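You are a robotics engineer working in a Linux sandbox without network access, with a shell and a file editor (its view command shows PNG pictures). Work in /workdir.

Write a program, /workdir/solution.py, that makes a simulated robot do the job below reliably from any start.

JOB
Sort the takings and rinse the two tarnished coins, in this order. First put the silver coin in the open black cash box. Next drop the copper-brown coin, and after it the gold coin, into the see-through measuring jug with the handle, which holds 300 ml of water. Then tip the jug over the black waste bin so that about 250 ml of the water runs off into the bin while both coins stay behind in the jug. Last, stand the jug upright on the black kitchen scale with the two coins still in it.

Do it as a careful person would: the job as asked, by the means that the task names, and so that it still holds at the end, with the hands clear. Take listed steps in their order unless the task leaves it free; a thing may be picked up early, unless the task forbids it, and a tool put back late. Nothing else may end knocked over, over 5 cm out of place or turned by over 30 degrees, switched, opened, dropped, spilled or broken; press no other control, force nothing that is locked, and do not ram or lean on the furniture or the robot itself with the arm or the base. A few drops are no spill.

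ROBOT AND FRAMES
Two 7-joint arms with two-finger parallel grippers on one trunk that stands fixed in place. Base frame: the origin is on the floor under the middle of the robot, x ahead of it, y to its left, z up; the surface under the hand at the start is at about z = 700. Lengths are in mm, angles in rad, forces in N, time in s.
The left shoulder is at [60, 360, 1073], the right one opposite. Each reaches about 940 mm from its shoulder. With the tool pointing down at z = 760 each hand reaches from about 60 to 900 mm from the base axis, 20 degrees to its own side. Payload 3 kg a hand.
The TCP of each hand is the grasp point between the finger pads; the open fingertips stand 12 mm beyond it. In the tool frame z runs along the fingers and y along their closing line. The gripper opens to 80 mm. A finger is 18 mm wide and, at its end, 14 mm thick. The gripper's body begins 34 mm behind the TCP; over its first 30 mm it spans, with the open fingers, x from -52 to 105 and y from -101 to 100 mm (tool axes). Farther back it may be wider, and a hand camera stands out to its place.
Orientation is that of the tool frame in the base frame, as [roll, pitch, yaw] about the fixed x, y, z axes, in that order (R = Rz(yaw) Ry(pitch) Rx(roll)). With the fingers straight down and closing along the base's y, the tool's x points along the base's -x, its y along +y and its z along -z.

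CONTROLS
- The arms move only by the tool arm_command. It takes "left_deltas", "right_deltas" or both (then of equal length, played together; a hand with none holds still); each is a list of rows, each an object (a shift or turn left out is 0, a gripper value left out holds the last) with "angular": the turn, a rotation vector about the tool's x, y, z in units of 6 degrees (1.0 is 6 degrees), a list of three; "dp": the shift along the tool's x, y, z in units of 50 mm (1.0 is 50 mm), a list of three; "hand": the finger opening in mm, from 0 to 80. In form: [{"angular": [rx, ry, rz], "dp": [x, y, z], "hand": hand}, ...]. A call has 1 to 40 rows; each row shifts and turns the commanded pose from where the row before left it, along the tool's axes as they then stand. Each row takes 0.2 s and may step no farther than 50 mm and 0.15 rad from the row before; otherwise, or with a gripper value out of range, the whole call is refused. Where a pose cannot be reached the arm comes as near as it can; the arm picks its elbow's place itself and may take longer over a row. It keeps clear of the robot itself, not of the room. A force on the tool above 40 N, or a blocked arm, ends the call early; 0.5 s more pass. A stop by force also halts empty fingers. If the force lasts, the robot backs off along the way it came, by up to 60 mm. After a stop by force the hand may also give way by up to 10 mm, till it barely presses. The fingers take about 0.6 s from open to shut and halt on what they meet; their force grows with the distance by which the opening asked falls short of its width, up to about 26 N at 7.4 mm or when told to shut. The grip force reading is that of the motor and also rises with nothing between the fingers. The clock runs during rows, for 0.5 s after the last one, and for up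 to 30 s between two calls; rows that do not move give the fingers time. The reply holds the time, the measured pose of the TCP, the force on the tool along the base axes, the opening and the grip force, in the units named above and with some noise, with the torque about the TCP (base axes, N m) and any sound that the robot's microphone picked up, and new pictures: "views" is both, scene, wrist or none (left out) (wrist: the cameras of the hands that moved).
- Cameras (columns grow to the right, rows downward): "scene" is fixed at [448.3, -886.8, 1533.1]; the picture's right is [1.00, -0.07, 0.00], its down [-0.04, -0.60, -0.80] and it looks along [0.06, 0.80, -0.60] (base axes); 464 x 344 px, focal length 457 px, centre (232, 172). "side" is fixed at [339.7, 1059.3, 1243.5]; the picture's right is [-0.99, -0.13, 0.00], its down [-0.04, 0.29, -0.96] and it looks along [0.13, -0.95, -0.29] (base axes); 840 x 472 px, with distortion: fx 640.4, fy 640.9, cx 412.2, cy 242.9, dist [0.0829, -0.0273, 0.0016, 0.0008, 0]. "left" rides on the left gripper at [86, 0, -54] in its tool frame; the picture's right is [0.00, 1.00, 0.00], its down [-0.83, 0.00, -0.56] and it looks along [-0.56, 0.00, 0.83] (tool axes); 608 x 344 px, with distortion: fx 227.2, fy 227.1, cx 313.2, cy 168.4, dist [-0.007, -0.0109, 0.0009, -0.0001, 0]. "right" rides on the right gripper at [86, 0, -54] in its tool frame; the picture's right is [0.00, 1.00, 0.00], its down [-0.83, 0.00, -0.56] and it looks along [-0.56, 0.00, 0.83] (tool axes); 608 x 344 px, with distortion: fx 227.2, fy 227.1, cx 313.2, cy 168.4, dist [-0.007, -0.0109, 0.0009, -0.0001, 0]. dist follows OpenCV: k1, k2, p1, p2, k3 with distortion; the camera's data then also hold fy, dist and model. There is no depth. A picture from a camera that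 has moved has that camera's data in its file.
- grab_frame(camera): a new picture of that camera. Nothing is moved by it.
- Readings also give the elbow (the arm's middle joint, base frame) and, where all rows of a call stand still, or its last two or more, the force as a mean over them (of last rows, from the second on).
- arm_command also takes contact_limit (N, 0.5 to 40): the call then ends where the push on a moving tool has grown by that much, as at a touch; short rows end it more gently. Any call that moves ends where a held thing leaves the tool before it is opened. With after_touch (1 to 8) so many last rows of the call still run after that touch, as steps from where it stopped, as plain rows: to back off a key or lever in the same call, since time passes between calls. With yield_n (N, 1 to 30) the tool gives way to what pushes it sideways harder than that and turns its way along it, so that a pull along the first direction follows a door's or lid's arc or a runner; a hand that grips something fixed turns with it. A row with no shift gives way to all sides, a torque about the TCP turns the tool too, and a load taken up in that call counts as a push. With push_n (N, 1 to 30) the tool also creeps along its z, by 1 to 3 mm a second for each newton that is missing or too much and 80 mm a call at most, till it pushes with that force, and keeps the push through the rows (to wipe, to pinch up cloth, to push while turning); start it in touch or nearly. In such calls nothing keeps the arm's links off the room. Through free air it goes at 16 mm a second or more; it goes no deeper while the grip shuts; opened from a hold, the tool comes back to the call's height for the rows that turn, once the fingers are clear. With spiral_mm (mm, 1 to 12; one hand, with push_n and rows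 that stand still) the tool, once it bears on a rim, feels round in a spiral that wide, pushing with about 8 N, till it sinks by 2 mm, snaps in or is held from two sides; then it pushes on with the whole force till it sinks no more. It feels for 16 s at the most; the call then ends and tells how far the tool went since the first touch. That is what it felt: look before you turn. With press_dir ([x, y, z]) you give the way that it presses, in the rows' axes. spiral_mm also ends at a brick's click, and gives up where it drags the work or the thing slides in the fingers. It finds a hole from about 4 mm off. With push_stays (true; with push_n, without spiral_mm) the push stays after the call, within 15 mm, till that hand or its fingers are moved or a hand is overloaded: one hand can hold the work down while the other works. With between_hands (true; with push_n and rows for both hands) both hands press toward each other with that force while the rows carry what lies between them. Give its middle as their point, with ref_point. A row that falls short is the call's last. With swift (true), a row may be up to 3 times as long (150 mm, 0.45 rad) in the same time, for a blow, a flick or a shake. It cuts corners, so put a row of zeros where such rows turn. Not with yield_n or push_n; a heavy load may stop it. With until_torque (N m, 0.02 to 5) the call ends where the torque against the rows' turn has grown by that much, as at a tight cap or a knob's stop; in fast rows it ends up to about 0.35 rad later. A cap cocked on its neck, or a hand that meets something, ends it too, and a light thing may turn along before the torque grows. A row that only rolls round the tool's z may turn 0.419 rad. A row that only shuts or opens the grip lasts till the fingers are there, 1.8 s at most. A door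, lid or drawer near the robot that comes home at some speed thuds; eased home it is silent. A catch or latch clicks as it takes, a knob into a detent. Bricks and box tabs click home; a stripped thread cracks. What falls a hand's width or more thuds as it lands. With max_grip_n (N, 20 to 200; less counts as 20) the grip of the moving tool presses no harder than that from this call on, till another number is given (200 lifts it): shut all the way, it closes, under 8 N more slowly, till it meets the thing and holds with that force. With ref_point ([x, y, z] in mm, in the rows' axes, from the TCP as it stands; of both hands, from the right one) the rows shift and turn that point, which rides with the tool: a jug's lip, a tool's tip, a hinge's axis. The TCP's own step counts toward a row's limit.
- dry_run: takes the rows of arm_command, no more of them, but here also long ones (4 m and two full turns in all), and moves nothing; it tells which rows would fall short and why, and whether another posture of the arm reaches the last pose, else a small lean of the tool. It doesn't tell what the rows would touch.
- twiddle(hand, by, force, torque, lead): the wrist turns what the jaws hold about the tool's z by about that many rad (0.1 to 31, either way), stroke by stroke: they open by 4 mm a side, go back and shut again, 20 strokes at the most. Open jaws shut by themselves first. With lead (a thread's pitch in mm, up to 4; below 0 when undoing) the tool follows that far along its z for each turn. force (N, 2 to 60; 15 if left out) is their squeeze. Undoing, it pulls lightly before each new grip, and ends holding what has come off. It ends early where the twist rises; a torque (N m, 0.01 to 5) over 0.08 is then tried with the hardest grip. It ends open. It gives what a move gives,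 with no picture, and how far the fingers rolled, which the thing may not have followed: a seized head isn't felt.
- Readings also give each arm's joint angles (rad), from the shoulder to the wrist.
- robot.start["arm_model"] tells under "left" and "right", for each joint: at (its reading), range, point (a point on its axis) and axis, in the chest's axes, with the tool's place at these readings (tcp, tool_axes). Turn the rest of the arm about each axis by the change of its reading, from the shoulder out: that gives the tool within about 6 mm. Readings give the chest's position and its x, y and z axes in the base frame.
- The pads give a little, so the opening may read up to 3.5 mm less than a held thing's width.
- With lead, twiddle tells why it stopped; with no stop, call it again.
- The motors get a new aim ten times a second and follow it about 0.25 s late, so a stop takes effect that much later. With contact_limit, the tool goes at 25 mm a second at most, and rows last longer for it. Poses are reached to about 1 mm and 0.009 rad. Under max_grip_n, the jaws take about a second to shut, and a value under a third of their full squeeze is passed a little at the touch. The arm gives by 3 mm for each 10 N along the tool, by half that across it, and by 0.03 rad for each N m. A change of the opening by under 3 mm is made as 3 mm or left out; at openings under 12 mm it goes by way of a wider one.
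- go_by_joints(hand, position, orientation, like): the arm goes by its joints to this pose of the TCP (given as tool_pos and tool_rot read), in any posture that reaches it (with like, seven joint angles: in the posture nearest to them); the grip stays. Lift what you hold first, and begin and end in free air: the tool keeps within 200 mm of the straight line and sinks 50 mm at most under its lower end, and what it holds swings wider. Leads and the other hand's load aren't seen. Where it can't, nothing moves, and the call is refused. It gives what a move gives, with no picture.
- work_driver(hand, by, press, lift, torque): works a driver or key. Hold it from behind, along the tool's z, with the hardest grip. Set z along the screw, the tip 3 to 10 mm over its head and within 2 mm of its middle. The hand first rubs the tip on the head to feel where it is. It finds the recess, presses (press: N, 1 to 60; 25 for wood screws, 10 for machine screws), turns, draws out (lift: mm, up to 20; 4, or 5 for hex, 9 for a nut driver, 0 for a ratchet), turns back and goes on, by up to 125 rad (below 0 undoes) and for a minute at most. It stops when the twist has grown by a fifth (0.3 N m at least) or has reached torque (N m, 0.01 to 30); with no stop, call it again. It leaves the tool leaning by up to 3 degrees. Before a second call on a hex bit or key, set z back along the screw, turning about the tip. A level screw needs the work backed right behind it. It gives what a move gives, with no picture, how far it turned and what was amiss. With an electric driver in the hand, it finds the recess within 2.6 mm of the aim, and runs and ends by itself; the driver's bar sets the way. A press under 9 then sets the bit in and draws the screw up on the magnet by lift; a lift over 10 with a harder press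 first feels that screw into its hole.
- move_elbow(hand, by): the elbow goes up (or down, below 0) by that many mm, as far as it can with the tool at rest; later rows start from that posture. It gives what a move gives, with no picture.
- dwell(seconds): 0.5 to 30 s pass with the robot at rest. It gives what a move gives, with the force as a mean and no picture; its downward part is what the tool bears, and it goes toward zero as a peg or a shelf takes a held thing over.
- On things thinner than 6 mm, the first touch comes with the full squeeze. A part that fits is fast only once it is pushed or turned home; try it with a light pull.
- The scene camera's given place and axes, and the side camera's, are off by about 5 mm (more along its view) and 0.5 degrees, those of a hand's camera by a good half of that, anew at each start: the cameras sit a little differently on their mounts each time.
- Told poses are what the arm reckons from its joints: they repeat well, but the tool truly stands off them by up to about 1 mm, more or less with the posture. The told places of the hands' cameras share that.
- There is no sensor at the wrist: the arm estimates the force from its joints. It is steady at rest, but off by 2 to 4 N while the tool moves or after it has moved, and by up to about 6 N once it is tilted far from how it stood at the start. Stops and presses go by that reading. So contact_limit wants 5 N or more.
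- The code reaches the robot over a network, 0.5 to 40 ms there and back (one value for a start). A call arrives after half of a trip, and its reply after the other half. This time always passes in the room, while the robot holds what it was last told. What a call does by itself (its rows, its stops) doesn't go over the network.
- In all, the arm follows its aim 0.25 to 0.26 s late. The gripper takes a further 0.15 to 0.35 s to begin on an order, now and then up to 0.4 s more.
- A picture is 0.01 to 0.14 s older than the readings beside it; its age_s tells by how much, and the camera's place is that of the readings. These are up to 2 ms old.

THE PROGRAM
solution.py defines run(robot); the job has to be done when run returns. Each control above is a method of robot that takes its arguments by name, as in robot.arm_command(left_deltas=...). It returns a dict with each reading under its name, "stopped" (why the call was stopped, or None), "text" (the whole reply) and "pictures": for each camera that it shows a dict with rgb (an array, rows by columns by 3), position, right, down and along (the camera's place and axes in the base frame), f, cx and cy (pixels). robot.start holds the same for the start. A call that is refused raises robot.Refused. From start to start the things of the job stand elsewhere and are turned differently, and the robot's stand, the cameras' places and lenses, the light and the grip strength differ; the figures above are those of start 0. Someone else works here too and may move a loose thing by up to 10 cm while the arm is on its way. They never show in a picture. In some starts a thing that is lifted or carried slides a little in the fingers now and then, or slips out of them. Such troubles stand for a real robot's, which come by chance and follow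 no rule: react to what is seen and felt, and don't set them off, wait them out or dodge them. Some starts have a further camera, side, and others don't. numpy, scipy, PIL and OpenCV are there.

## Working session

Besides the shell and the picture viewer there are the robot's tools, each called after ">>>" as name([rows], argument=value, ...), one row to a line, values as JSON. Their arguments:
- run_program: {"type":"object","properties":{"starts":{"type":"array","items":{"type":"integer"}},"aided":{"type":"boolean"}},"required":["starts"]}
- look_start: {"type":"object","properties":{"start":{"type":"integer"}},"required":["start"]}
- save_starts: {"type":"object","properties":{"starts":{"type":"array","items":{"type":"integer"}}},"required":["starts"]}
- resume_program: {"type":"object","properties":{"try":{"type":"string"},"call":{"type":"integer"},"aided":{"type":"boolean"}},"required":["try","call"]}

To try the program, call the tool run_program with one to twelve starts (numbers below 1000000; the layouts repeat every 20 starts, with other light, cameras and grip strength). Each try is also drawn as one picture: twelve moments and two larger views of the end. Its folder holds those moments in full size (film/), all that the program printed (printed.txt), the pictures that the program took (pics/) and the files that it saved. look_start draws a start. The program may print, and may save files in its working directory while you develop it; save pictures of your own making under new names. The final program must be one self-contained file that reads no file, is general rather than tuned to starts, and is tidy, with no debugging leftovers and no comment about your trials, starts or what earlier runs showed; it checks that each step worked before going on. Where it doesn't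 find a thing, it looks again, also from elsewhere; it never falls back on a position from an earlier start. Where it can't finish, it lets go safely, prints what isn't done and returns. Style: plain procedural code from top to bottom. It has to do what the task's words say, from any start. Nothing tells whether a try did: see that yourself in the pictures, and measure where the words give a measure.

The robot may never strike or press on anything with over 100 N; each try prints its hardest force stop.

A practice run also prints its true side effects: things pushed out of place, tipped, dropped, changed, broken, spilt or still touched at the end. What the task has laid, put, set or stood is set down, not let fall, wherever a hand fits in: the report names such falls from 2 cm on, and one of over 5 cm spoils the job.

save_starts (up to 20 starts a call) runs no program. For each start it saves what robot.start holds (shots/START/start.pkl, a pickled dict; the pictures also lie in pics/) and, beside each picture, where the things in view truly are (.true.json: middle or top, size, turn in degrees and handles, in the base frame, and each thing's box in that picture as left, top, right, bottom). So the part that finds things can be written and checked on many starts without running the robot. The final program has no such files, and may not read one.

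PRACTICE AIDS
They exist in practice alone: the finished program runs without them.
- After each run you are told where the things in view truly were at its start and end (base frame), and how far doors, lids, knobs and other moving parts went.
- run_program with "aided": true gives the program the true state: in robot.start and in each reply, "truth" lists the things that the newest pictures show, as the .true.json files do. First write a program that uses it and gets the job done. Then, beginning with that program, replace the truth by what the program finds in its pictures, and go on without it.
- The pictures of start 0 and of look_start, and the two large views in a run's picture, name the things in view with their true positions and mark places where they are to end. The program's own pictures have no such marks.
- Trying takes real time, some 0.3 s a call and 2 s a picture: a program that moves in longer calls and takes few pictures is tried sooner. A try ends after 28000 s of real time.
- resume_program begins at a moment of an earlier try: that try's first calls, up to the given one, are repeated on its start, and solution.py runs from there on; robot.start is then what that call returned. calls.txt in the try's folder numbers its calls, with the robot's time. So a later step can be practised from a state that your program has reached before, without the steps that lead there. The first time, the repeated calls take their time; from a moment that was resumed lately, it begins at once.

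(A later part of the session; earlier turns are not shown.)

```bash
cd /workdir/dev; ls; cat build.sh; wc -l p*.py hook*.py; cat p1_head.py
```

```text
build.sh
cam.py
e1.py
e2.py
e3.py
e4.py
e5.py
f1.py
f10.py
f11.py
f12.py
f13.py
f2.py
f3.py
f4.py
f5.py
f6.py
f7.py
f8.py
f9.py
hook_log.py
hook_sight.py
hook_truth.py
kin.py
lk.py
lm.py
mont.py
p1_head.py
p2_motion.py
p3_sight.py
p4_plan.py
p5_job.py
sl.py
sumr.py
t1.py
t2.py
t3.py
t4.py
t5.py
t6.py
t7.py
truth.py
xlib.py
#!/bin/bash
cd /workdir/dev
case $1 in
 truth) cat p1_head.py p2_motion.py p4_plan.py p5_job.py hook_log.py hook_truth.py > ../solution.py;;
 log) cat p1_head.py p2_motion.py p3_sight.py p4_plan.py p5_job.py hook_log.py hook_sight.py > ../solution.py;;
 final) cat p1_head.py p2_motion.py p3_sight.py p4_plan.py p5_job.py > ../solution.py;;
esac
python3 -m py_compile ../solution.py && wc -l ../solution.py
  140 p1_head.py
  278 p2_motion.py
  490 p3_sight.py
  128 p4_plan.py
  296 p5_job.py
   42 hook_log.py
   29 hook_sight.py
   42 hook_truth.py
 1445 total
"""Sort three coins, rinse two of them in the jug, pour the water off and stand the jug on the scale.

Lengths are in mm and angles in rad, in the robot's base frame unless said otherwise.
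A thing's place is (x, y, yaw) on the bench. `w` is a dict with the robot, its latest
readings and all that is known of the room.
"""
from itertools import product

import cv2
import numpy as np
from scipy import ndimage
from scipy.optimize import linear_sum_assignment
from scipy.spatial.transform import Rotation, Slerp

UP = np.array([0.0, 0.0, 1.0])
HANDS = ("left", "right")
BENCH = 700.0
TRAVEL_HEIGHT = BENCH + 340
SEARCH_MIDDLE, SEARCH_HALF = (650.0, 0.0), 520.0
TRIES = 4

COIN_WIDTH = {"silver": 21.0, "copper": 26.0, "gold": 23.0}
# Colours as the logarithms of green over red and of blue over green.
COIN_TINT = {"silver": (-0.07, -0.09), "copper": (-0.45, -0.45), "gold": (-0.26, -0.7)}
COIN_OPENING = 42.0

# The jug's own frame: origin under the middle of its base, x toward the handle, z up.
JUG_HEIGHT = 145.0
JUG_LIP = np.array([-72.0, 0.0, 144.0])
JUG_GRIP = np.array([78.0, 0.0, 114.0])
JUG_GRIP_WIDTH, JUG_OPENING = 48.0, 76.0
REGRIP_COST = 0.55
WATER_ML, POUR_ML = 300.0, 250.0
# The water that the jug can keep (ml) at a tilt toward its spout (degrees).
KEPT_ML, KEPT_TILT = (4, 26, 45, 71, 129, 188, 300), (84.8, 81.3, 78.4, 75.5, 70.2, 65.2, 56.0)

BIN_HEIGHT, BIN_RADIUS = 270.0, 120.0
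BOX_HALF = np.array([125.0, 84.0, 26.5])
LID_ANGLE = np.radians(105)
BOX_FLOOR = 4.0
SCALE_HALF = np.array([81.0, 107.0, 9.0])
SCALE_HEIGHT, PAN_OFFSET = 18.0, 18.0


class Failed(Exception):
    """A step of the job cannot be finished."""


# ---------------------------------------------------------------- geometry

def unit(v):
    return v / np.linalg.norm(v)


def wrap(angle):
    return (angle + np.pi) % (2 * np.pi) - np.pi


def heading(yaw):
    return np.array([np.cos(yaw), np.sin(yaw), 0.0])


def bearing(v):
    return np.arctan2(v[..., 1], v[..., 0])


def turns(count):
    return np.arange(count) * 2 * np.pi / count


def about(axis, angle):
    return Rotation.from_euler(axis, angle).as_matrix()


def at_height(place, z):
    return np.array([place[0], place[1], z])


def tool_down(yaw, lean=0.0):
    """Fingers down, the camera looking toward yaw; with lean they point that way too."""
    return about("z", yaw) @ about("y", -lean) @ np.diag([-1.0, 1.0, -1.0])


def tool_yaw(R):
    return np.arctan2(-R[..., 1, 0] - R[..., 0, 1], R[..., 1, 1] - R[..., 0, 0])


def box_parts():
    """The cash box as (middle, axes, half sizes) of its tray and open lid; the hinge is at +y."""
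    axes = about("x", -LID_ANGLE)
    hinge = np.array([0.0, BOX_HALF[1], 2 * BOX_HALF[2]])
    half = np.array([BOX_HALF[0], BOX_HALF[1], 13.0])
    return [(UP * BOX_HALF[2], np.eye(3), BOX_HALF), (hinge + axes @ [0, -half[1], half[2]], axes, half)]


def place_frame(place, z=BENCH):
    return at_height(place, z), about("z", place[2])


def cone_distance(X, place, low_radius, top_radius, low, top):
    radius = np.interp(X[..., 2], [low, top], [low_radius, top_radius])
    aside, above = np.linalg.norm(X[..., :2] - place[:2], axis=-1) - radius, X[..., 2] - top
    return np.hypot(np.maximum(aside, 0), np.maximum(above, 0)) + np.minimum(np.maximum(aside, above), 0)


def block_distance(X, middle, axes, half):
    outside = np.abs((X - middle) @ axes) - half
    return np.linalg.norm(np.maximum(outside, 0), axis=-1) + np.minimum(outside.max(-1), 0)


def solid_distance(name, X, ignore=()):
    """How far points in a thing's own frame are outside it."""
    if name == "jug":
        cones = (0, 50, 60, 0, 145), (-57, 0, 16, 100, 145), (72, 12, 12, 0, 137), (90, 13, 13, 0, 137)
        return np.min([cone_distance(X, (out, 0), *cone) for out, *cone in cones], 0)
    if name == "box":
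        return np.min([block_distance(X, *solid) for part, solid in zip(("tray", "lid"), box_parts())
                       if part not in ignore], 0)
    if name == "scale":
        return block_distance(X, (0, -PAN_OFFSET, SCALE_HALF[2]), np.eye(3), SCALE_HALF)
    if name == "bin":
        return cone_distance(X, (0, 0), 99, BIN_RADIUS + 3, 0, BIN_HEIGHT)
    return cone_distance(X, (0, 0), 14, 14, 0, 2)


def ground(w, place):
    """The height of what a thing at this place stands on."""
    for name, height in (("scale", SCALE_HEIGHT), ("box", BOX_FLOOR)):
        if name in w["things"]:
            origin, axes = place_frame(w["things"][name])
            if solid_distance(name, (at_height(place, BENCH + 9) - origin) @ axes) < 0:
                return BENCH + height
    return BENCH


def thing_frame(w, name):
    place = w["things"][name]
    return place_frame(place, BENCH if name in ("bin", "box", "scale") else ground(w, place))
```

```bash
cd /workdir/dev; cat p2_motion.py
```

```text
# ---------------------------------------------------------------- the arms

STRAIGHT_ELBOW = 0.47
FOLDED_WRIST = -0.25

# Balls (x, y, z, radius) in the tool frame that enclose the hand, its camera and the last links.
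HAND_BALLS = np.array(
    [(0, y, z, 31) for y in range(-78, 79, 26) for z in (-62, -85)]
    + [(-39, y, z, 17) for y in (-7, 7) for z in (-55, -72)]
    + [(94, 0, -66, 24), (55, 0, -85, 15), (0, -68, -130, 27)]
    + [(0, 0, -130, 47), (0, 0, -165, 47), (0, 0, -207, 58), (0, 0, -240, 50)], float)
# The same for the jug, in its own frame.
JUG_BALLS = np.array(
    [(0, 0, 50, 54), (0, 0, 90, 58), (-60, 0, 133, 15), (94, 0, 38, 13), (94, 0, 75, 13)]
    + [(r * np.cos(a), r * np.sin(a), z, 15) for r, z in ((38, 13), (46, 132))
       for a in turns(8)], float)


def read_arm(start, hand):
    """The arm's joint axes and limits in the base frame."""
    model = start["arm_model"][hand]
    axes, origin = np.array(start["chest axes"]).T, np.array(start["chest position"])
    limits = np.array(model["range"])
    arm = {"at": np.array(model["at"]), "low": limits[:, 0], "high": limits[:, 1],
           "point": np.array(model["point"]) @ axes.T + origin,
           "axis": np.array([unit(axes @ a) for a in model["axis"]]),
           "tcp": axes @ model["tcp"] + origin,
           "R": Rotation.from_matrix(axes @ np.array(model["tool_axes"]).T).as_matrix()}
    arm["shoulder"] = arm["point"][0]
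    arm["roll_sign"] = -np.sign(arm["axis"][6] @ arm["R"][:, 2])
    side = np.sign(arm["shoulder"][1])
    arm["rest"] = np.array([530.0, side * 420, BENCH + 570]), tool_down(-side * 1.25, 0.35)
    arm["parked"] = inverse(arm, arm["rest"][0][None], arm["rest"][1][None])[0]
    return arm


def forward(arm, q):
    """Tool places, tool axes, joint places and joint axes for rows of joint angles."""
    R, shift = np.tile(np.eye(3), (len(q), 1, 1)), np.zeros((len(q), 3))
    points, axes = np.zeros((2, len(q), 7, 3))
    for j in range(7):
        points[:, j], axes[:, j] = R @ arm["point"][j] + shift, R @ arm["axis"][j]
        R = R @ Rotation.from_rotvec(np.outer(q[:, j] - arm["at"][j], arm["axis"][j])).as_matrix()
        shift = points[:, j] - R @ arm["point"][j]
    return R @ arm["tcp"] + shift, R @ arm["R"], points, axes


def inverse(arm, P, R, q=None):
    """Joint angles with the elbow up for rows of tool poses, and the ease of each (rad to spare)."""
    middle, half = (arm["low"] + arm["high"]) / 2, (arm["high"] - arm["low"]) / 2
    rounds = 24 if q is None else 9
    if q is None:
        out = bearing(P - arm["shoulder"])
        q = np.tile([0.0, 0.4, 0.0, 1.9, 0.0, 0.85, 0.0], (len(P), 1))
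        q[:, 0] = out * arm["axis"][0, 2]
        q[:, 6] = middle[6] + wrap(arm["roll_sign"] * (tool_yaw(R) - out) - middle[6])
    for i in range(rounds + 1):
        tcp, axes_now, points, axes = forward(arm, q)
        miss = np.c_[(P - tcp) / 300, Rotation.from_matrix(R @ axes_now.transpose(0, 2, 1)).as_rotvec()]
        if i == rounds:
            break
        Jt = np.concatenate([np.cross(axes, tcp[:, None] - points) / 300, axes], 2)
        J = Jt.transpose(0, 2, 1)
        drift = -0.4 * ((q - middle) / half) ** 7 - 0.2 * q * np.eye(7)[2]
        drift = drift[..., None] * (i < rounds - 3)
        step = (Jt @ np.linalg.solve(J @ Jt + 2e-3 * np.eye(6), miss[..., None] - J @ drift) + drift)[..., 0]
        q = np.clip(q + step / np.maximum(1, np.abs(step).max(1, keepdims=True) / 0.4), arm["low"], arm["high"])
    ease = np.minimum(q - arm["low"], arm["high"] - q).min(1)
    ease = np.minimum(ease, np.minimum(q[:, 3] - STRAIGHT_ELBOW, q[:, 5] - FOLDED_WRIST))
    short = 300 * np.linalg.norm(miss, axis=1)
    return q, np.where(short < 3, ease, -0.2 - short / 100)


def hand_balls(opening, grip=None):
    """Balls for the fingers, the hand and a jug in it; the fingers' are small, as they may come close."""
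    fingers = [(0, s * (opening / 2 + out), z, -2) for s in (-1, 1) for out, z in ((7, 8), (14, -18))]
    balls = np.vstack([HAND_BALLS, fingers])
    if grip is None:
        return balls
    return np.vstack([balls, np.c_[(JUG_BALLS[:, :3] - grip[0]) @ grip[1], JUG_BALLS[:, 3]]])


def arm_balls(arm, q, balls):
    """Middles (pose, ball, xyz) and radii of the balls round a whole arm."""
    tcp, R, points, axes = forward(arm, q)
    elbow, wrist, across = points[:, 3], points[:, 5], axes[:, 5]
    links = [wrist + t * (elbow - wrist) + bulge * across
             for t, bulge in ((0, 0), (0, 65), (0.2, 55), (0.4, 35), (0.6, 0), (0.8, 0), (1, 0))]
    hand = tcp[:, None] + balls[:, :3] @ R.transpose(0, 2, 1)
    return np.concatenate([hand, np.stack(links, 1)], 1), np.r_[balls[:, 3], np.full(len(links), 63.0)]


def clearance(w, hand, q, balls, ignore=()):
    """How far the arm stays from the things, the bench, the robot's stand and the other, parked arm."""
    X, radii = arm_balls(w["arm"][hand], q, balls)
    room = [block_distance(X, np.array([0, 0, 370]), np.eye(3), np.array([180, 480, 370]))]
    room += [cone_distance(X, arm["shoulder"], 75, 75, 0, arm["shoulder"][2]) for arm in w["arm"].values()]
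    for name in set(w["things"]) - set(ignore):
        origin, axes = thing_frame(w, name)
        room.append(solid_distance(name, (X - origin) @ axes, ignore))
    other = w["arm"][other_hand(hand)]
    middles, sizes = arm_balls(other, other["parked"], HAND_BALLS[::3])
    room += [np.linalg.norm(X - middle, axis=-1) - size - 30 for middle, size in zip(middles[0], sizes)]
    gaps = np.min(room, 0) - radii
    body = len(HAND_BALLS)
    return np.minimum(gaps.min(1), (X[:, :body, 2] - radii[:body]).min(1) - BENCH + 10)


def rate_paths(w, hand, paths, balls, ignore=(), q=None):
    """Follow paths (lists of poses) in thought; the first joint angles, least ease and least clearance of each."""
    ease, gap, first = np.inf, np.inf, None
    for poses in zip(*paths):
        q, spare = inverse(w["arm"][hand], np.array([p for p, _ in poses]), np.array([R for _, R in poses]), q)
        ease, gap = np.minimum(ease, spare), np.minimum(gap, clearance(w, hand, q, balls, ignore))
        first = q if first is None else first
    return first, ease, gap


def merit(ease, gap, wanted_gap=25.0):
    """0 where reach and room are ample, -1 where either is used up."""
    ease, gap = np.minimum(ease / 0.45 - 1, 0), np.minimum(gap / wanted_gap - 1, 0)
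    return np.minimum(ease, gap) + 0.1 * np.maximum(ease, gap)


# ---------------------------------------------------------------- moving

def other_hand(hand):
    return HANDS[1 - HANDS.index(hand)]


def joints(w, hand):
    return np.array(w["now"][hand + "_joint angles"])


def opening(w, hand):
    return w["now"][hand + "_grip_width"]


def tool_pose(w, hand):
    return np.array(w["now"][hand + "_tool_pos"]), Rotation.from_euler("xyz", w["now"][hand + "_tool_rot"]).as_matrix()


def call(w, control, **arguments):
    reply = getattr(w["robot"], control)(**arguments)
    w["now"].update(reply)
    return reply


def make_rows(poses, step, turn):
    """Rows of arm_command through the poses, which start and end softly."""
    P, R = np.array([p for p, _ in poses]), Rotation.from_matrix(np.array([R for _, R in poses]))
    effort = np.maximum(np.linalg.norm(np.diff(P, axis=0), axis=1) / step, (R[:-1].inv() * R[1:]).magnitude() / turn)
    knots = np.r_[0, np.cumsum(effort + 1e-6)]
    count = int(np.ceil(knots[-1]))
    shares = np.r_[0, 0.5, np.ones(count - 1), 0.5] if count > 2 else np.r_[0, np.ones(count)]
    times = np.minimum(np.cumsum(shares) / count, 1) * knots[-1]
    P, R = np.stack([np.interp(times, knots, c) for c in P.T], 1), Slerp(knots, R)(times)
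    shifts = R[:-1].inv().apply(np.diff(P, axis=0)) / 50
    turns = (R[:-1].inv() * R[1:]).as_rotvec() / np.radians(6)
    return [{"dp": dp.tolist(), "angular": angular.tolist()} for dp, angular in zip(shifts, turns)]


def pose_error(w, hand, pose):
    p, R = tool_pose(w, hand)
    return max(np.linalg.norm(p - pose[0]), 100 * Rotation.from_matrix(R.T @ pose[1]).magnitude())


def move(w, hand, poses, step=45.0, turn=0.14, **options):
    """Lead the tool through the poses; False if the robot stopped it on the way."""
    rows = make_rows([tool_pose(w, hand)] + list(poses), step, turn)
    for i in range(0, len(rows), 40):
        if call(w, "arm_command", **{hand + "_deltas": rows[i:i + 40]}, **options)["stopped"]:
            return False
    return True


def reach(w, hand, poses, step=45.0, turn=0.14, within=2.0):
    """Move, and make up for what is left at the end; False if the tool did not get there."""
    if not move(w, hand, poses, step, turn):
        return False
    for _ in range(2):
        if within < pose_error(w, hand, poses[-1]) < 40 and not move(w, hand, poses[-1:], step, turn):
            return False
    return pose_error(w, hand, poses[-1]) < within + 3


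def set_opening(w, hand, width):
    if abs(opening(w, hand) - width) > 1.5:
        call(w, "arm_command", **{hand + "_deltas": [{"hand": width}]})


def touch_down(w, hand, pose):
    """Creep toward the pose; True if something was met before it."""
    return not move(w, hand, [pose], step=1.5, contact_limit=5)


def backed_off(pose, distance):
    return pose[0] - distance * pose[1][:, 2], pose[1]


def raised(pose, height):
    return pose[0] + UP * height, pose[1]


def route(w, hand, goal, balls, ignore=(), lowest=0.0, risk=None):
    """A clear way to the goal: up, across (turning the way the wrist allows) and down."""
    arm, (p0, R0), (p1, R1) = w["arm"][hand], tool_pose(w, hand), goal
    q0, q1 = joints(w, hand), inverse(arm, p1[None], R1[None])[0][0]
    swing = arm["roll_sign"] * (q1[6] - q0[6]) + wrap(bearing(p1 - arm["shoulder"]) - bearing(p0 - arm["shoulder"]))
    swing += wrap(tool_yaw(R1) - tool_yaw(R0) - swing)
    shares = np.linspace(0, 1, 15)
    leans = Slerp([0, 1], Rotation.from_matrix([R0, about("z", -swing) @ R1]))(shares).as_matrix()
    turned = [about("z", t * swing) @ lean for t, lean in zip(shares, leans)]
    aside = heading(bearing(p1 - p0) + np.pi / 2)
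    from_ends = np.linalg.norm((p1 - p0)[:2]) * np.array([shares, 1 - shares])
    paths, costs = [], []
    heights = np.r_[BENCH + np.array([0, 130, 180, 240, 300, 350]), max(p0[2], p1[2]) + np.array([0, 30])]
    for height, slope, bow in product(heights, (np.inf, 1.4, 0.7), (0, -70, 70, -150, 150)):
        line = p0 + np.outer(shares, p1 - p0) + np.outer(bow * np.sin(np.pi * shares), aside)
        ramps = ((from_ends + 1) * slope + [[p0[2]], [p1[2]]]).min(0)
        line[:, 2] = np.maximum(np.maximum(line[:, 2], lowest), np.minimum(height, ramps))
        paths.append([((p0 + line[0]) / 2, R0), *zip(line, turned), ((p1 + line[-1]) / 2, R1), goal])
        points = np.vstack([p0, line, p1])
        costs.append(np.linalg.norm(np.diff(points, axis=0), axis=1).sum() / 2500 + (risk(points) if risk else 0))
    _, ease, gap = rate_paths(w, hand, paths, balls, ignore, np.tile(q0, (len(paths), 1)))
    best = np.argmax(merit(ease + 0.2, gap, 35.0) - costs)
    if gap[best] < 2 or ease[best] < -0.2:
        return None
    return paths[best]


def lift_elbow(w, hand):
    """Bring an elbow that has sunk outward, toward what may stand beside the robot, up again."""
    arm, (p, R) = w["arm"][hand], tool_pose(w, hand)
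    sunk = forward(arm, inverse(arm, p[None], R[None])[0])[2][0, 3, 2] - w["now"][hand + "_elbow"][2]
    if sunk > 25:
        call(w, "move_elbow", hand=hand, by=float(sunk))


def travel(w, hand, goal):
    """Bring an empty hand to a pose in free air."""
    lift_elbow(w, hand)
    balls = hand_balls(opening(w, hand))
    path = route(w, hand, goal, balls, lowest=BENCH + 130)
    if path and reach(w, hand, path, within=4):
        return True
    p, R = tool_pose(w, hand)
    move(w, hand, [(at_height(p, max(p[2], TRAVEL_HEIGHT)), R)])
    above = at_height(goal[0], max(goal[0][2], TRAVEL_HEIGHT))
    try:
        call(w, "go_by_joints", hand=hand, position=above.tolist(),
             orientation=Rotation.from_matrix(goal[1]).as_euler("xyz").tolist(),
             like=inverse(w["arm"][hand], above[None], goal[1][None])[0][0].tolist())
    except w["robot"].Refused:
        return False
    return reach(w, hand, [goal], within=4)


def park(w, hand):
    """Out of the other arm's way, with the camera on the bench."""
    if pose_error(w, hand, w["arm"][hand]["rest"]) > 15:
        travel(w, hand, w["arm"][hand]["rest"])
        lift_elbow(w, hand)


def go_and_look(w, hand, target, away_from=None):
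    """Bring the hand's camera over a point, from another side than `away_from`; the yaw taken."""
    options = [(yaw, height) for yaw in turns(12) for height in (230, 330)]
    poses = [(target + UP * height - 0.35 * height * heading(yaw), tool_down(yaw)) for yaw, height in options]
    _, ease, gap = rate_paths(w, hand, [[pose] for pose in poses], hand_balls(opening(w, hand)))
    values = merit(ease, gap, 45.0) - [height / 1500 for _, height in options]
    if away_from is not None:
        values -= [0.4 * max(0, np.cos(yaw - away_from)) for yaw, _ in options]
    best = np.argmax(values)
    travel(w, hand, poses[best])
    return options[best][0]
```

```bash
cd /workdir/dev; cat p3_sight.py
```

```text
# ---------------------------------------------------------------- pictures

def ring(radius, z, x=0.0, y=0.0, count=36):
    return np.array([(x + radius * np.cos(a), y + radius * np.sin(a), z) for a in turns(count)])


def block(low, high):
    return np.array(list(product(*np.linspace(low, high, 5).T)))


def handle_part(*path):
    """A piece of the jug's handle through points (x, z)."""
    return np.vstack([ring(1, 0, count=12) @ about("y", lean).T * [5, 10.5, 5] + [x, 0, z]
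                      for x, z in path for lean in (0, np.pi / 2)])


# The things as convex parts, each a cloud of points in the thing's own frame.
SHAPES = {
    "jug": [np.vstack([ring(50, 0), ring(59, 144)]),
            np.vstack([ring(55, 110), ring(61, 143), ring(22, 143, -51.5)]),
            handle_part((60, 133), (82, 133)), handle_part((82, 133), (91, 129), (94.5, 119)),
            handle_part((94.5, 119), (94.5, 37))],
    "bin": [np.vstack([ring(95, 0), ring(117, 262), ring(120, 268)])],
    "box": [np.vstack([block((-120, -79, 0), (120, 79, 6)), block((-123, -82, 8), (123, 82, 53))]),
            box_parts()[1][0] + block((-123, -83, -12), (123, 88, 12)) @ box_parts()[1][1].T],
    "scale": [np.vstack([ring(14, z, x, y - PAN_OFFSET, 12) for x in (-67, 67) for y in (-93, 93) for z in (4, 17)])],
}
# Their outlines: the measure that falls there, and the parts that make the silhouette.
FEATURES = {name: [("darkness", parts)] for name, parts in SHAPES.items()}
FEATURES["jug"] = [("blueness", SHAPES["jug"]), ("lightness", [SHAPES["jug"][1][36:]])]


def pad_parts(width):
    return [block((-9, side * (width / 2 + 0.5), -5), (9, side * (width / 2 + 9), 10)) for side in (-1, 1)]


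def finger_parts(width):
    return [np.vstack([block((-10, side * (width / 2 + inner), z), (10, side * (width / 2 + outer), z))
                       for z, inner, outer in levels])
            for side in (-1, 1) for levels in (((12, 0, 14), (-4, 0, 15)), ((-2, 6, 16), (-40, 6, 32)))]


def project(view, X):
    """Pixels and depths of points."""
    seen = (X - view["position"]) @ view["axes"]
    return seen[..., :2] / np.maximum(seen[..., 2:], 1.0) * view["focal"] + view["centre"], seen[..., 2]


def doubt(view, depth):
    """By how many pixels the camera's told place and axes may mislead."""
    angle, shift = (0.006, 1.0) if view["camera"] in HANDS else (0.01, 6.0)
    return view["focal"][0] * (angle + shift / depth)


def ramp(values, zero, one):
    return np.clip((values - zero) / (one - zero), 0, 1)


def sample(image, pixels):
    if not pixels.size:
        return np.zeros(pixels.shape[:-1], image.dtype)
    return cv2.remap(image, np.float32(pixels), None, cv2.INTER_LINEAR)


def rims(view, parts, frame):
    """For each part, the points that span its silhouette."""
    for part in parts:
        X = frame[0] + part @ frame[1].T
        X = X[project(view, X)[1] > 15]
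        if len(X) > 3:
            yield X[cv2.convexHull(np.float32(project(view, X)[0]), returnPoints=False)[:, 0]]


def silhouette(view, parts, frame, margin=0):
    mask = np.zeros(view["rgb"].shape[:2], np.uint8)
    for X in rims(view, parts, frame):
        corners = np.int32(np.round(project(view, X)[0]))
        cv2.fillPoly(mask, [corners], 1)
        if margin:
            cv2.polylines(mask, [corners], True, 1, 2 * margin)
    return mask


def make_view(w, camera, picture):
    """An undistorted picture with its camera, its colour measures, and a mask of what the robot leaves free."""
    view = {"camera": camera, "position": np.array(picture["position"], float),
            "axes": np.array([picture["right"], picture["down"], picture["along"]], float).T,
            "focal": np.array([picture["f"], picture.get("fy", picture["f"])]),
            "centre": np.array([picture["cx"], picture["cy"]]) - 0.5}
    lens = np.vstack([np.c_[np.diag(view["focal"]), view["centre"]], UP])
    rgba = cv2.cvtColor(np.ascontiguousarray(picture["rgb"]), cv2.COLOR_RGB2RGBA)
    rgba = cv2.undistort(rgba, lens, np.array(picture.get("dist", np.zeros(5)), float))
    view["rgb"] = np.float32(rgba[..., :3])
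    view["free"] = cv2.erode(np.uint8(rgba[..., 3] == 255), np.ones((5, 5)), borderValue=0)

    red, green, blue = np.log(cv2.GaussianBlur(view["rgb"], None, 0.7) + 12).transpose(2, 0, 1)
    view["blueness"], view["lightness"], view["darkness"] = blue - red, 1.5 * blue, 0.6 * blue - 1.6 * red
    view["wood"] = np.float32((red - blue > 0.75) & (red - green > 0.3) & (green - blue > 0.2))
    dimness = np.median(np.append(red[view["wood"] > 0], 5.0)) - red
    view["black"] = np.float32(ramp(blue - red, -0.85, -0.55) * ramp(dimness, -0.3, 0.7))
    view["clear"] = np.float32(ramp(blue - red, -0.6, -0.05) * ramp(dimness, 0.95, 0.6) * ramp(dimness, -0.7, -0.1))

    if camera in HANDS:
        view["position"] += hand_camera_error(w, view)
        view["free"] &= 1 - silhouette(view, finger_parts(opening(w, camera)), tool_pose(w, camera), 6)
    else:
        shift, turn = w["scene_error"]
        view["position"], view["axes"] = view["position"] + shift, turn @ view["axes"]
    for hand in set(HANDS) - {camera}:
        middles, radii = arm_balls(w["arm"][hand], joints(w, hand)[None], hand_balls(60))
        for pixel, depth, radius in zip(*project(view, middles[0]), np.maximum(radii, 20)):
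            if depth > radius:
                cv2.circle(view["free"], np.int32(pixel), int(view["focal"][0] * radius / depth), 0, -1)
    return view


def hand_camera_error(w, view):
    """How far a hand's camera is off its told place, by where it has seen the empty finger pads so far."""
    hand = view["camera"]
    tcp, axes = tool_pose(w, hand)
    if not w["held"] and not w["coin"] and opening(w, hand) > 20:
        pads = [("darkness", pad_parts(opening(w, hand)))]
        (origin, _), share, _ = fit_shape([view], pads, (tcp, axes), [4, 4, 4, 0, 0, 0], (6, 4, 3, 2, 1, 0, 0))
        if share > 0.55:
            w["pad_errors"][hand].append((tcp - origin) @ axes)
    return axes @ np.median(w["pad_errors"][hand] or [np.zeros(3)], 0)


def outline(view, parts, frame, spacing):
    """Evenly spaced points of a shape's silhouette, with their pixels and outward normals."""
    points, normals = [np.zeros((0, 3))], [np.zeros((0, 2))]
    for X in rims(view, parts, frame):
        X = np.vstack([X, X[0]])
        pixels, depths = project(view, X)
        sides = np.diff(pixels, axis=0)
        lengths = np.linalg.norm(sides, axis=1) + 1e-9
        knots = np.r_[0, np.cumsum(lengths)]
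        at = np.arange(spacing / 2, knots[-1], spacing)
        weighted = np.stack([np.interp(at, knots, c / depths) for c in (*X.T, 1)], 1)
        points.append(weighted[:, :3] / weighted[:, 3:])
        normals.append((sides[:, ::-1] * [1, -1] / lengths[:, None])[np.searchsorted(knots, at) - 1])
    points, normals = np.vstack(points), np.vstack(normals)
    pixels = project(view, points)[0]
    keep = sample(view["free"] & (1 - silhouette(view, parts, frame)), (pixels + 2 * normals)[None])[0] > 0
    return points[keep], pixels[keep], normals[keep]


def find_edges(view, measure, parts, frame, reach):
    """Near the silhouette, the edges where the measure falls outward: their strengths, offsets, doubts (px)
    and points, and how each offset changes with a shift of its point."""
    points, pixels, normals = outline(view, parts, frame, 4.0)
    depths = project(view, points)[1]
    doubts = doubt(view, depths)
    steps = np.outer(2 * doubts + view["focal"][0] * reach / depths, np.linspace(-1, 1, 41))
    gaps = np.maximum(steps[:, 21:22], 1.2)
    inner, outer = (sample(view[measure], pixels[:, None] + (steps + side * gaps)[..., None] * normals[:, None])
                    for side in (-1, 1))
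    fall = np.maximum(inner - outer, 0)
    peaks = fall * (fall >= ndimage.maximum_filter1d(fall, 5))
    strengths = peaks ** 2 / (peaks ** 2 + 0.15 ** 2) * np.exp(-2 * np.linspace(-1, 1, 41) ** 2)
    strengths *= sample(view["free"], pixels[:, None] + (steps + gaps)[..., None] * normals[:, None])
    best = np.arange(len(points)), strengths.argmax(1)
    slopes = np.c_[normals * view["focal"], -np.sum(normals * (pixels - view["centre"]), 1)] / depths[:, None]
    return strengths[best], steps[best], doubts, points, slopes @ view["axes"].T


def fit_shape(views, features, frame, spreads, reaches, pivot=(0, 0, 0)):
    """Shift and turn a shape, by about `spreads` along and round its own axes, onto the edges in the views.

    Gives its frame, the share of its outline that lies on an edge, and that outline's length (px).
    """
    total, share, length = np.zeros(6), 0.0, 0
    for reach in reaches:
        found = [find_edges(view, measure, parts, frame, reach) for view in views for measure, parts in features]
        strengths, offsets, doubts, points, slopes = map(np.concatenate, zip(*found))
        middle = frame[0] + frame[1] @ pivot
        J = np.c_[slopes @ frame[1], np.cross(points - middle, slopes) @ frame[1]] * spreads
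        weighted = J.T * strengths / (10 * doubts ** 2)
        step = np.linalg.solve(weighted @ J + np.eye(6), weighted @ offsets - total)
        total += step
        axes = frame[1] @ Rotation.from_rotvec((step * spreads)[3:]).as_matrix()
        frame = middle + frame[1] @ (step * spreads)[:3] - axes @ pivot, axes
        share, length = strengths.sum() / (len(points) + 10), 4 * len(points)
    return frame, share, length


def level_grid(middle, half, step, z):
    xs, ys = (c + np.arange(-round(half / step), round(half / step) + 1) * step for c in middle[:2])
    return np.stack([*np.meshgrid(xs, ys, indexing="ij"), np.full((len(xs), len(ys)), z)], -1)


def find_discs(view, middle, half, z):
    """Round marks of a coin's size on a level: their places, widths, roundness, colours and ground colours."""
    blur = np.linalg.norm(view["position"] - at_height(middle, z)) / view["focal"][0]
    step = np.clip(0.7 * blur, 0.5, 1.5)
    grid = level_grid(middle, half, step, z)
    pixels = project(view, grid)[0]
    image = cv2.GaussianBlur(np.log(sample(view["rgb"], pixels) + 12), None, 1.0)
    seen = cv2.erode(sample(view["free"], pixels), np.ones((7, 7)))
    along_x, along_y = np.gradient(image, axis=(0, 1))
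    slope = along_x + 1j * along_y
    grain = seen * np.sum(slope ** 2, 2) / (np.sum(np.abs(slope) ** 2, 2) + 0.03 ** 2)
    radial = level_grid((0, 0), 22, step, 0) @ [1, 1j, 0]
    widths, roundness = np.arange(18.0, 30.0), []
    for width in widths:
        band = np.exp(-((np.abs(radial) - width / 2) / step) ** 2)
        kernel = band * np.exp(2j * np.angle(radial)) / band.sum()
        roundness.append(sum(cv2.filter2D(np.float32(part(grain)), -1, part(kernel)) for part in (np.real, np.imag)))
    roundness = np.array(roundness)
    best = roundness.max(0)
    discs = []
    for i, j in np.argwhere((best > 0.55) & (best == ndimage.maximum_filter(best, int(16 / step)))):
        around = sample(image, (np.array([j, i]) + ring(1, 0)[:, :2] * np.array([3, 5, 7, 18, 21])[:, None, None] / step))
        depth = np.linalg.norm(view["position"] - grid[i, j])
        weights = np.maximum(roundness[:, i, j] - 0.8 * best[i, j], 0)
        discs.append({"place": at_height(grid[i, j], 0), "width": weights @ widths / weights.sum(), "roundness": best[i, j],
                      "colour": np.median(around[:3], (0, 1)), "warmth": np.percentile(around[3:] @ [1, 0, -1], 65),
                      "blur": depth / view["focal"][0], "doubt": doubt(view, depth) * depth / view["focal"][0]})
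    return discs


# ---------------------------------------------------------------- finding things

# For each thing: its colour and the heights at which it is sought.
LOOKS = {"bin": ("black", (15, 130, 250)), "jug": ("clear", (10, 70, 130)),
         "scale": ("black", (9,)), "box": ("black", (8, 45, 120, 190))}


def uncovered(w, view, name):
    """The view without what the jug in the hand and the known things in front hide of a thing."""
    def distance(other):
        return np.linalg.norm(thing_frame(w, other)[0] + UP * SHAPES[other][0][:, 2].mean() - view["position"])

    free = view["free"].copy()
    for other in SHAPES.keys() & w["things"].keys() - {name}:
        if other == "jug" and w["held"]:
            free &= 1 - silhouette(view, SHAPES["jug"], jug_frame(w), 6)
        elif name not in w["things"] or distance(other) < distance(name):
            free &= 1 - silhouette(view, SHAPES[other], thing_frame(w, other), 3)
    return dict(view, free=free)


def likely_places(views, name, middle, half):
    """Where the views agree best on a body of the thing's colour and cross sections."""
    colour, levels = LOOKS[name]
    step, margin = (4, 34) if name == "jug" else (8, 28)
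    yaws, scores = turns(1 if name == "bin" else 24), 0
    for z in levels:
        grid = level_grid(middle, half + step * margin, step, BENCH + z)
        total, count = 0.2 * np.log(0.3), 0.2
        for view in views:
            pixels = project(view, grid)[0]
            seen = sample(view["free"], pixels)
            total, count = total + seen * np.log(sample(view[colour], pixels) + 0.05), count + seen
        filled = np.float32(np.exp(total / count))
        outside = solid_distance(name, level_grid((0, 0), step * margin, step, z) @ about("z", yaws[:, None])[:, None])
        bands = -outside * np.exp(-(outside / (4 * step)) ** 2)
        scores += np.array([cv2.filter2D(filled, -1, np.maximum(band, 0) / band[band > 0].sum()
                                         - np.minimum(band, 0) / band[band < 0].sum()) for band in bands])
    grid, scores = grid[margin:-margin, margin:-margin], scores[:, margin:-margin, margin:-margin]
    peaks = scores == ndimage.maximum_filter(scores, (24 if name == "jug" else 7, 11, 11), mode=("wrap", "nearest", "nearest"))
    return [at_height(grid[i, j], yaws[k]) for k, i, j in np.argwhere(peaks)[np.argsort(-scores[peaks])[:8 if name == "box" else 3]]]


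def fit_place(w, views, name, place):
    """The place near this one that suits the views best: (evidence for it, share of its outline found, place)."""
    frame = place_frame(place, ground(w, place) if name == "jug" else BENCH)
    spreads = [30, 30, 0, 0, 0, 0 if name == "bin" else 0.3]
    (origin, axes), share, length = fit_shape(views, FEATURES[name], frame, spreads, (30, 20, 12, 5, 0, 0))
    return (share - 0.3) * length, share, at_height(origin, bearing(axes[:, 0]))


def moved_by(old, new):
    return np.linalg.norm(new[:2] - old[:2]) + 40 * abs(wrap(new[2] - old[2]))


def display_light(views, place):
    """How bright the views show the spot where a scale at this place has its display."""
    origin, axes = place_frame(place, BENCH + SCALE_HEIGHT)
    spot = origin + block((-25, -110, 0), (25, -96, 0))[None] @ axes.T
    lights = [sample(view["rgb"][..., 1], project(view, spot)[0])[sample(view["free"], project(view, spot)[0]) > 0]
              for view in views]
    return np.median(np.concatenate([*lights, [0]]))


def turned_jug(w, views, place):
    """This place with the yaw at which the views show the jug's spout and handle best."""
    def support(yaw):
        frame = place_frame(at_height(place, yaw), ground(w, place))
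        return sum(find_edges(view, "blueness", SHAPES["jug"], frame, 5)[0].sum() for view in views)

    return at_height(place, max(turns(30), key=support))


def find_thing(w, views, name, middle, half):
    """The place of the jug, box, bin or scale within `half` of a point; None if it is not seen there."""
    views = [uncovered(w, view, name) for view in views]
    guesses, known = likely_places(views, name, middle, half), w["things"].get(name)
    if known is not None:
        guesses += [known, at_height(guesses[0], known[2])]
    fits = [fit_place(w, views, name, place) for place in guesses]
    if name == "jug":
        fits.append(fit_place(w, views, name, turned_jug(w, views, max(fits, key=lambda fit: fit[0])[2])))
    if known is not None:
        fits = [(evidence * (0.8 + 0.2 * np.cos(place[2] - known[2])) / (1 + moved_by(known, place) / 800), share, place)
                for evidence, share, place in fits]
    _, share, place = max(fits, key=lambda fit: fit[0])
    w["last"] = _, share
    if share < 0.45:
        return None
    if name == "scale":
        ways = place, place + [0, 0, np.pi] - 2 * PAN_OFFSET * heading(place[2] + np.pi / 2)
        if known is not None:
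            return max(ways, key=lambda way: np.cos(way[2] - known[2]))
        return max(ways, key=lambda way: display_light(views, way))
    return place


def find_bench(views):
    """The outline of the bench's wooden top."""
    grid = level_grid(SEARCH_MIDDLE, SEARCH_HALF + 200, 8, BENCH)
    wood, seen = (sum(sample(view["free"] * view[key], project(view, grid)[0]) for view in views)
                  for key in ("wood", "free"))
    return cv2.convexHull(np.float32(grid[ndimage.binary_opening(wood > 0.7 * seen + 0.5, iterations=2), :2]))


def inside_bench(w, point):
    return cv2.pointPolygonTest(w["bench"], (float(point[0]), float(point[1])), True)


def coin_likeness(disc, name):
    """How well a round mark suits a coin by its size and colour; glare pales the colour or wipes it out."""
    tints = np.outer(np.linspace(0.55, 1.1, 6), COIN_TINT[name])
    tint = np.exp(-np.sum((np.diff(disc["colour"]) - tints) ** 2, 1).min() / 0.035)
    size = np.exp(-((disc["width"] - COIN_WIDTH[name] - 0.7 * disc["blur"]) / 3.5) ** 2)
    return ramp(disc["roundness"], 0.55, 0.85) * size * (0.5 if disc["colour"][0] > 5.5 else tint)


def find_coins(w, views, middle, half):
    """The places of the coins, of those still to be moved, that lie on the bench within `half` of a point."""
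    names, views = w["coins"], [uncovered(w, view, "coin") for view in views]
    found = [find_discs(view, middle, half, BENCH + 2) for view in views]
    places, votes = [], []
    for place in (disc["place"] for disc in sorted(sum(found, []), key=lambda disc: disc["doubt"])):
        if inside_bench(w, place) < -12 or any(moved_by(place, p) < 20 for p in places):
            continue
        places.append(place)
        votes.append(np.zeros(len(names)))
        for view, discs in zip(views, found):
            near = [disc for disc in discs if moved_by(place, disc["place"]) < 5 + 1.5 * disc["doubt"]]
            pixel, depth = project(view, at_height(place, BENCH)[None, None])
            weight = np.clip(2.5 * view["focal"][0] / max(depth[0, 0], 1), 0.5, 2.0)
            if near:
                on_wood = max(0.4 if half < SEARCH_HALF else 0.15, ramp(near[0]["warmth"], 0.45, 0.75))
                votes[-1] += weight * on_wood * np.array([coin_likeness(near[0], name) for name in names])
            else:
                votes[-1] -= 0.25 * weight * sample(view["free"], pixel)[0, 0]
    votes = np.reshape(votes, (len(places), len(names)))
    w["last"] = list(zip(places, votes))
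    return {names[n]: places[p] for p, n in zip(*linear_sum_assignment(-np.maximum(votes, 0))) if votes[p, n] > 0.45}


def true_up_scene_camera(w, view):
    """Correct the scene camera's place and axes by the black things, as the hands' cameras found them."""
    frames = {name: thing_frame(w, name) for name in ("bin", "box", "scale")}
    parts = [origin - view["position"] + part @ axes.T for name, (origin, axes) in frames.items() for part in SHAPES[name]]
    (origin, axes), share, _ = fit_shape([view], [("darkness", parts)], (view["position"], np.eye(3)),
                                         [8, 8, 8, 0.01, 0.01, 0.01], (15, 8, 4, 0, 0))
    w["last"] = share
    if share > 0.4:
        shift, turn = w["scene_error"]
        w["scene_error"] = shift + axes.T @ (view["position"] - origin), axes.T @ turn


def coin_in_vessel(w, view, name, vessel):
    """Whether the view shows the coin on the floor of the cash box, or under the water in the jug."""
    place = w["things"][vessel]
    if vessel == "box":
        return any(coin_likeness(disc, name) > 0.3 and ground(w, disc["place"]) == BENCH + BOX_FLOOR
                   for disc in find_discs(view, place, 150, BENCH + BOX_FLOOR + 2))
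    grid = level_grid(place, 44, 1.0, BENCH + 6)
    pixels = project(view, grid)[0]
    floor = (np.linalg.norm(grid[..., :2] - place[:2], axis=-1) < 44) & (sample(view["free"], pixels) > 0)
    if floor.sum() < 1500:
        return False
    tints = np.diff(np.log(cv2.GaussianBlur(sample(view["rgb"], pixels), None, 1.5) + 12))
    redder, yellower = (np.median(tints[floor], 0) - tints).transpose(2, 0, 1)
    marks = floor & (redder + yellower > 0.2) & ((yellower > redder) == (name == "gold"))
    return 7 < ndimage.distance_transform_edt(marks).max() < 17


# ---------------------------------------------------------------- looking

# Where the hands look over the bench from: (x, y toward the hand's own side, z, yaw toward that side, lean).
SURVEY_ROUNDS = (((420, 170, 1200, 0.1, -0.25), (650, 200, 1180, -0.05, -0.22)),
                 ((470, 330, 1150, -0.5, 0.0), (540, 40, 1110, -0.6, -0.1)),
                 ((380, 0, 1110, 0.5, 0.1), (620, 380, 1150, -1.0, -0.1)))


def take_views(w, cameras):
    return [make_view(w, camera, call(w, "grab_frame", camera=camera)["pictures"][camera]) for camera in cameras]


def find_all(w, views):
    """Find the things and the coins still to be moved; the names of those not found."""
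    known, w["things"], w["bench"] = w["things"], {}, find_bench(views)
    for name in LOOKS:
        place = find_thing(w, views, name, SEARCH_MIDDLE, SEARCH_HALF)
        if place is not None:
            w["things"][name] = place
    w["things"].update(find_coins(w, views, SEARCH_MIDDLE, SEARCH_HALF))
    missing = [name for name in [*LOOKS, *w["coins"]] if name not in w["things"]]
    w["things"].update({name: known[name] for name in missing if name in known})
    return missing


def survey(w):
    """Look over the whole bench, from more places as long as something is missing."""
    for hand in HANDS:
        set_opening(w, hand, 80)
    views = take_views(w, ("scene", *HANDS))
    for poses in SURVEY_ROUNDS:
        for hand, side in zip(HANDS, (1, -1)):
            park(w, other_hand(hand))
            for x, y, z, yaw, lean in poses:
                travel(w, hand, (np.array([x, side * y, z], float), tool_down(side * yaw, lean)))
                views += take_views(w, [hand])
        missing = find_all(w, views)
        if not missing:
            true_up_scene_camera(w, views[0])
            return
    raise Failed("these were not found: " + ", ".join(missing))


def check_place(w, name, cameras=("scene", *HANDS)):
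    """Look again for a thing near where it was; how far its place had to be changed."""
    old, views = w["things"][name], take_views(w, cameras)
    if name in COIN_WIDTH:
        place = find_coins(w, views, old, 125).get(name)
    else:
        place = find_thing(w, views, name, old, 110)
    if place is None:
        in_view = [outline(uncovered(w, view, name), SHAPES[name], thing_frame(w, name), 4.0)[0]
                   for view in views if name in SHAPES]
        if in_view and len(np.vstack(in_view)) < 60:
            return 0.0
        raise Failed(f"the {name} is not where it was")
    if name in ("bin", "box") and moved_by(old, place) < 15:
        return 0.0
    w["things"][name] = place
    return moved_by(old, place)


def check_grip(w):
    """See how the jug sits in the fingers; False if it has left them."""
    hand, (point, turn) = w["held"]
    if opening(w, hand) < 2:
        base, axes = jug_frame(w)
        w["held"], w["things"]["jug"] = None, at_height(base, bearing(axes[:, 0]))
        move(w, hand, [raised(tool_pose(w, hand), 60)], step=15)
        return False
    point = np.array([JUG_GRIP[0] + (opening(w, hand) - JUG_GRIP_WIDTH) / 2, *point[1:]])
    w["held"] = hand, (point, turn)
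    (base, axes), share, _ = fit_shape(take_views(w, [hand]), FEATURES["jug"], jug_frame(w),
                                       [2, 4, 6, 0.08, 0.03, 0.1], (16, 12, 8, 5, 3, 1, 0, 0), point)
    if share > 0.3:
        tcp, R = tool_pose(w, hand)
        w["held"] = hand, ((tcp - base) @ axes, axes.T @ R)
    return True


def coin_arrived(w, hand, name, vessel, released):
    """Look where a coin went from the fingers: True if into its vessel, False if it lies on the bench."""
    spot, yaw = at_height(tool_pose(w, hand)[0], BENCH), None
    for look in range(TRIES):
        if look or not released:
            set_opening(w, hand, COIN_OPENING)
            yaw = go_and_look(w, hand, spot, yaw)
        view = take_views(w, [hand])[0]
        place = find_coins(w, [view], spot, 250).get(name)
        if place is not None:
            w["things"][name] = place
            return False
        if coin_in_vessel(w, view, name, vessel):
            return True
    if not released:
        raise Failed(f"the {name} coin slipped out of the fingers and is not to be seen")
    return True
```

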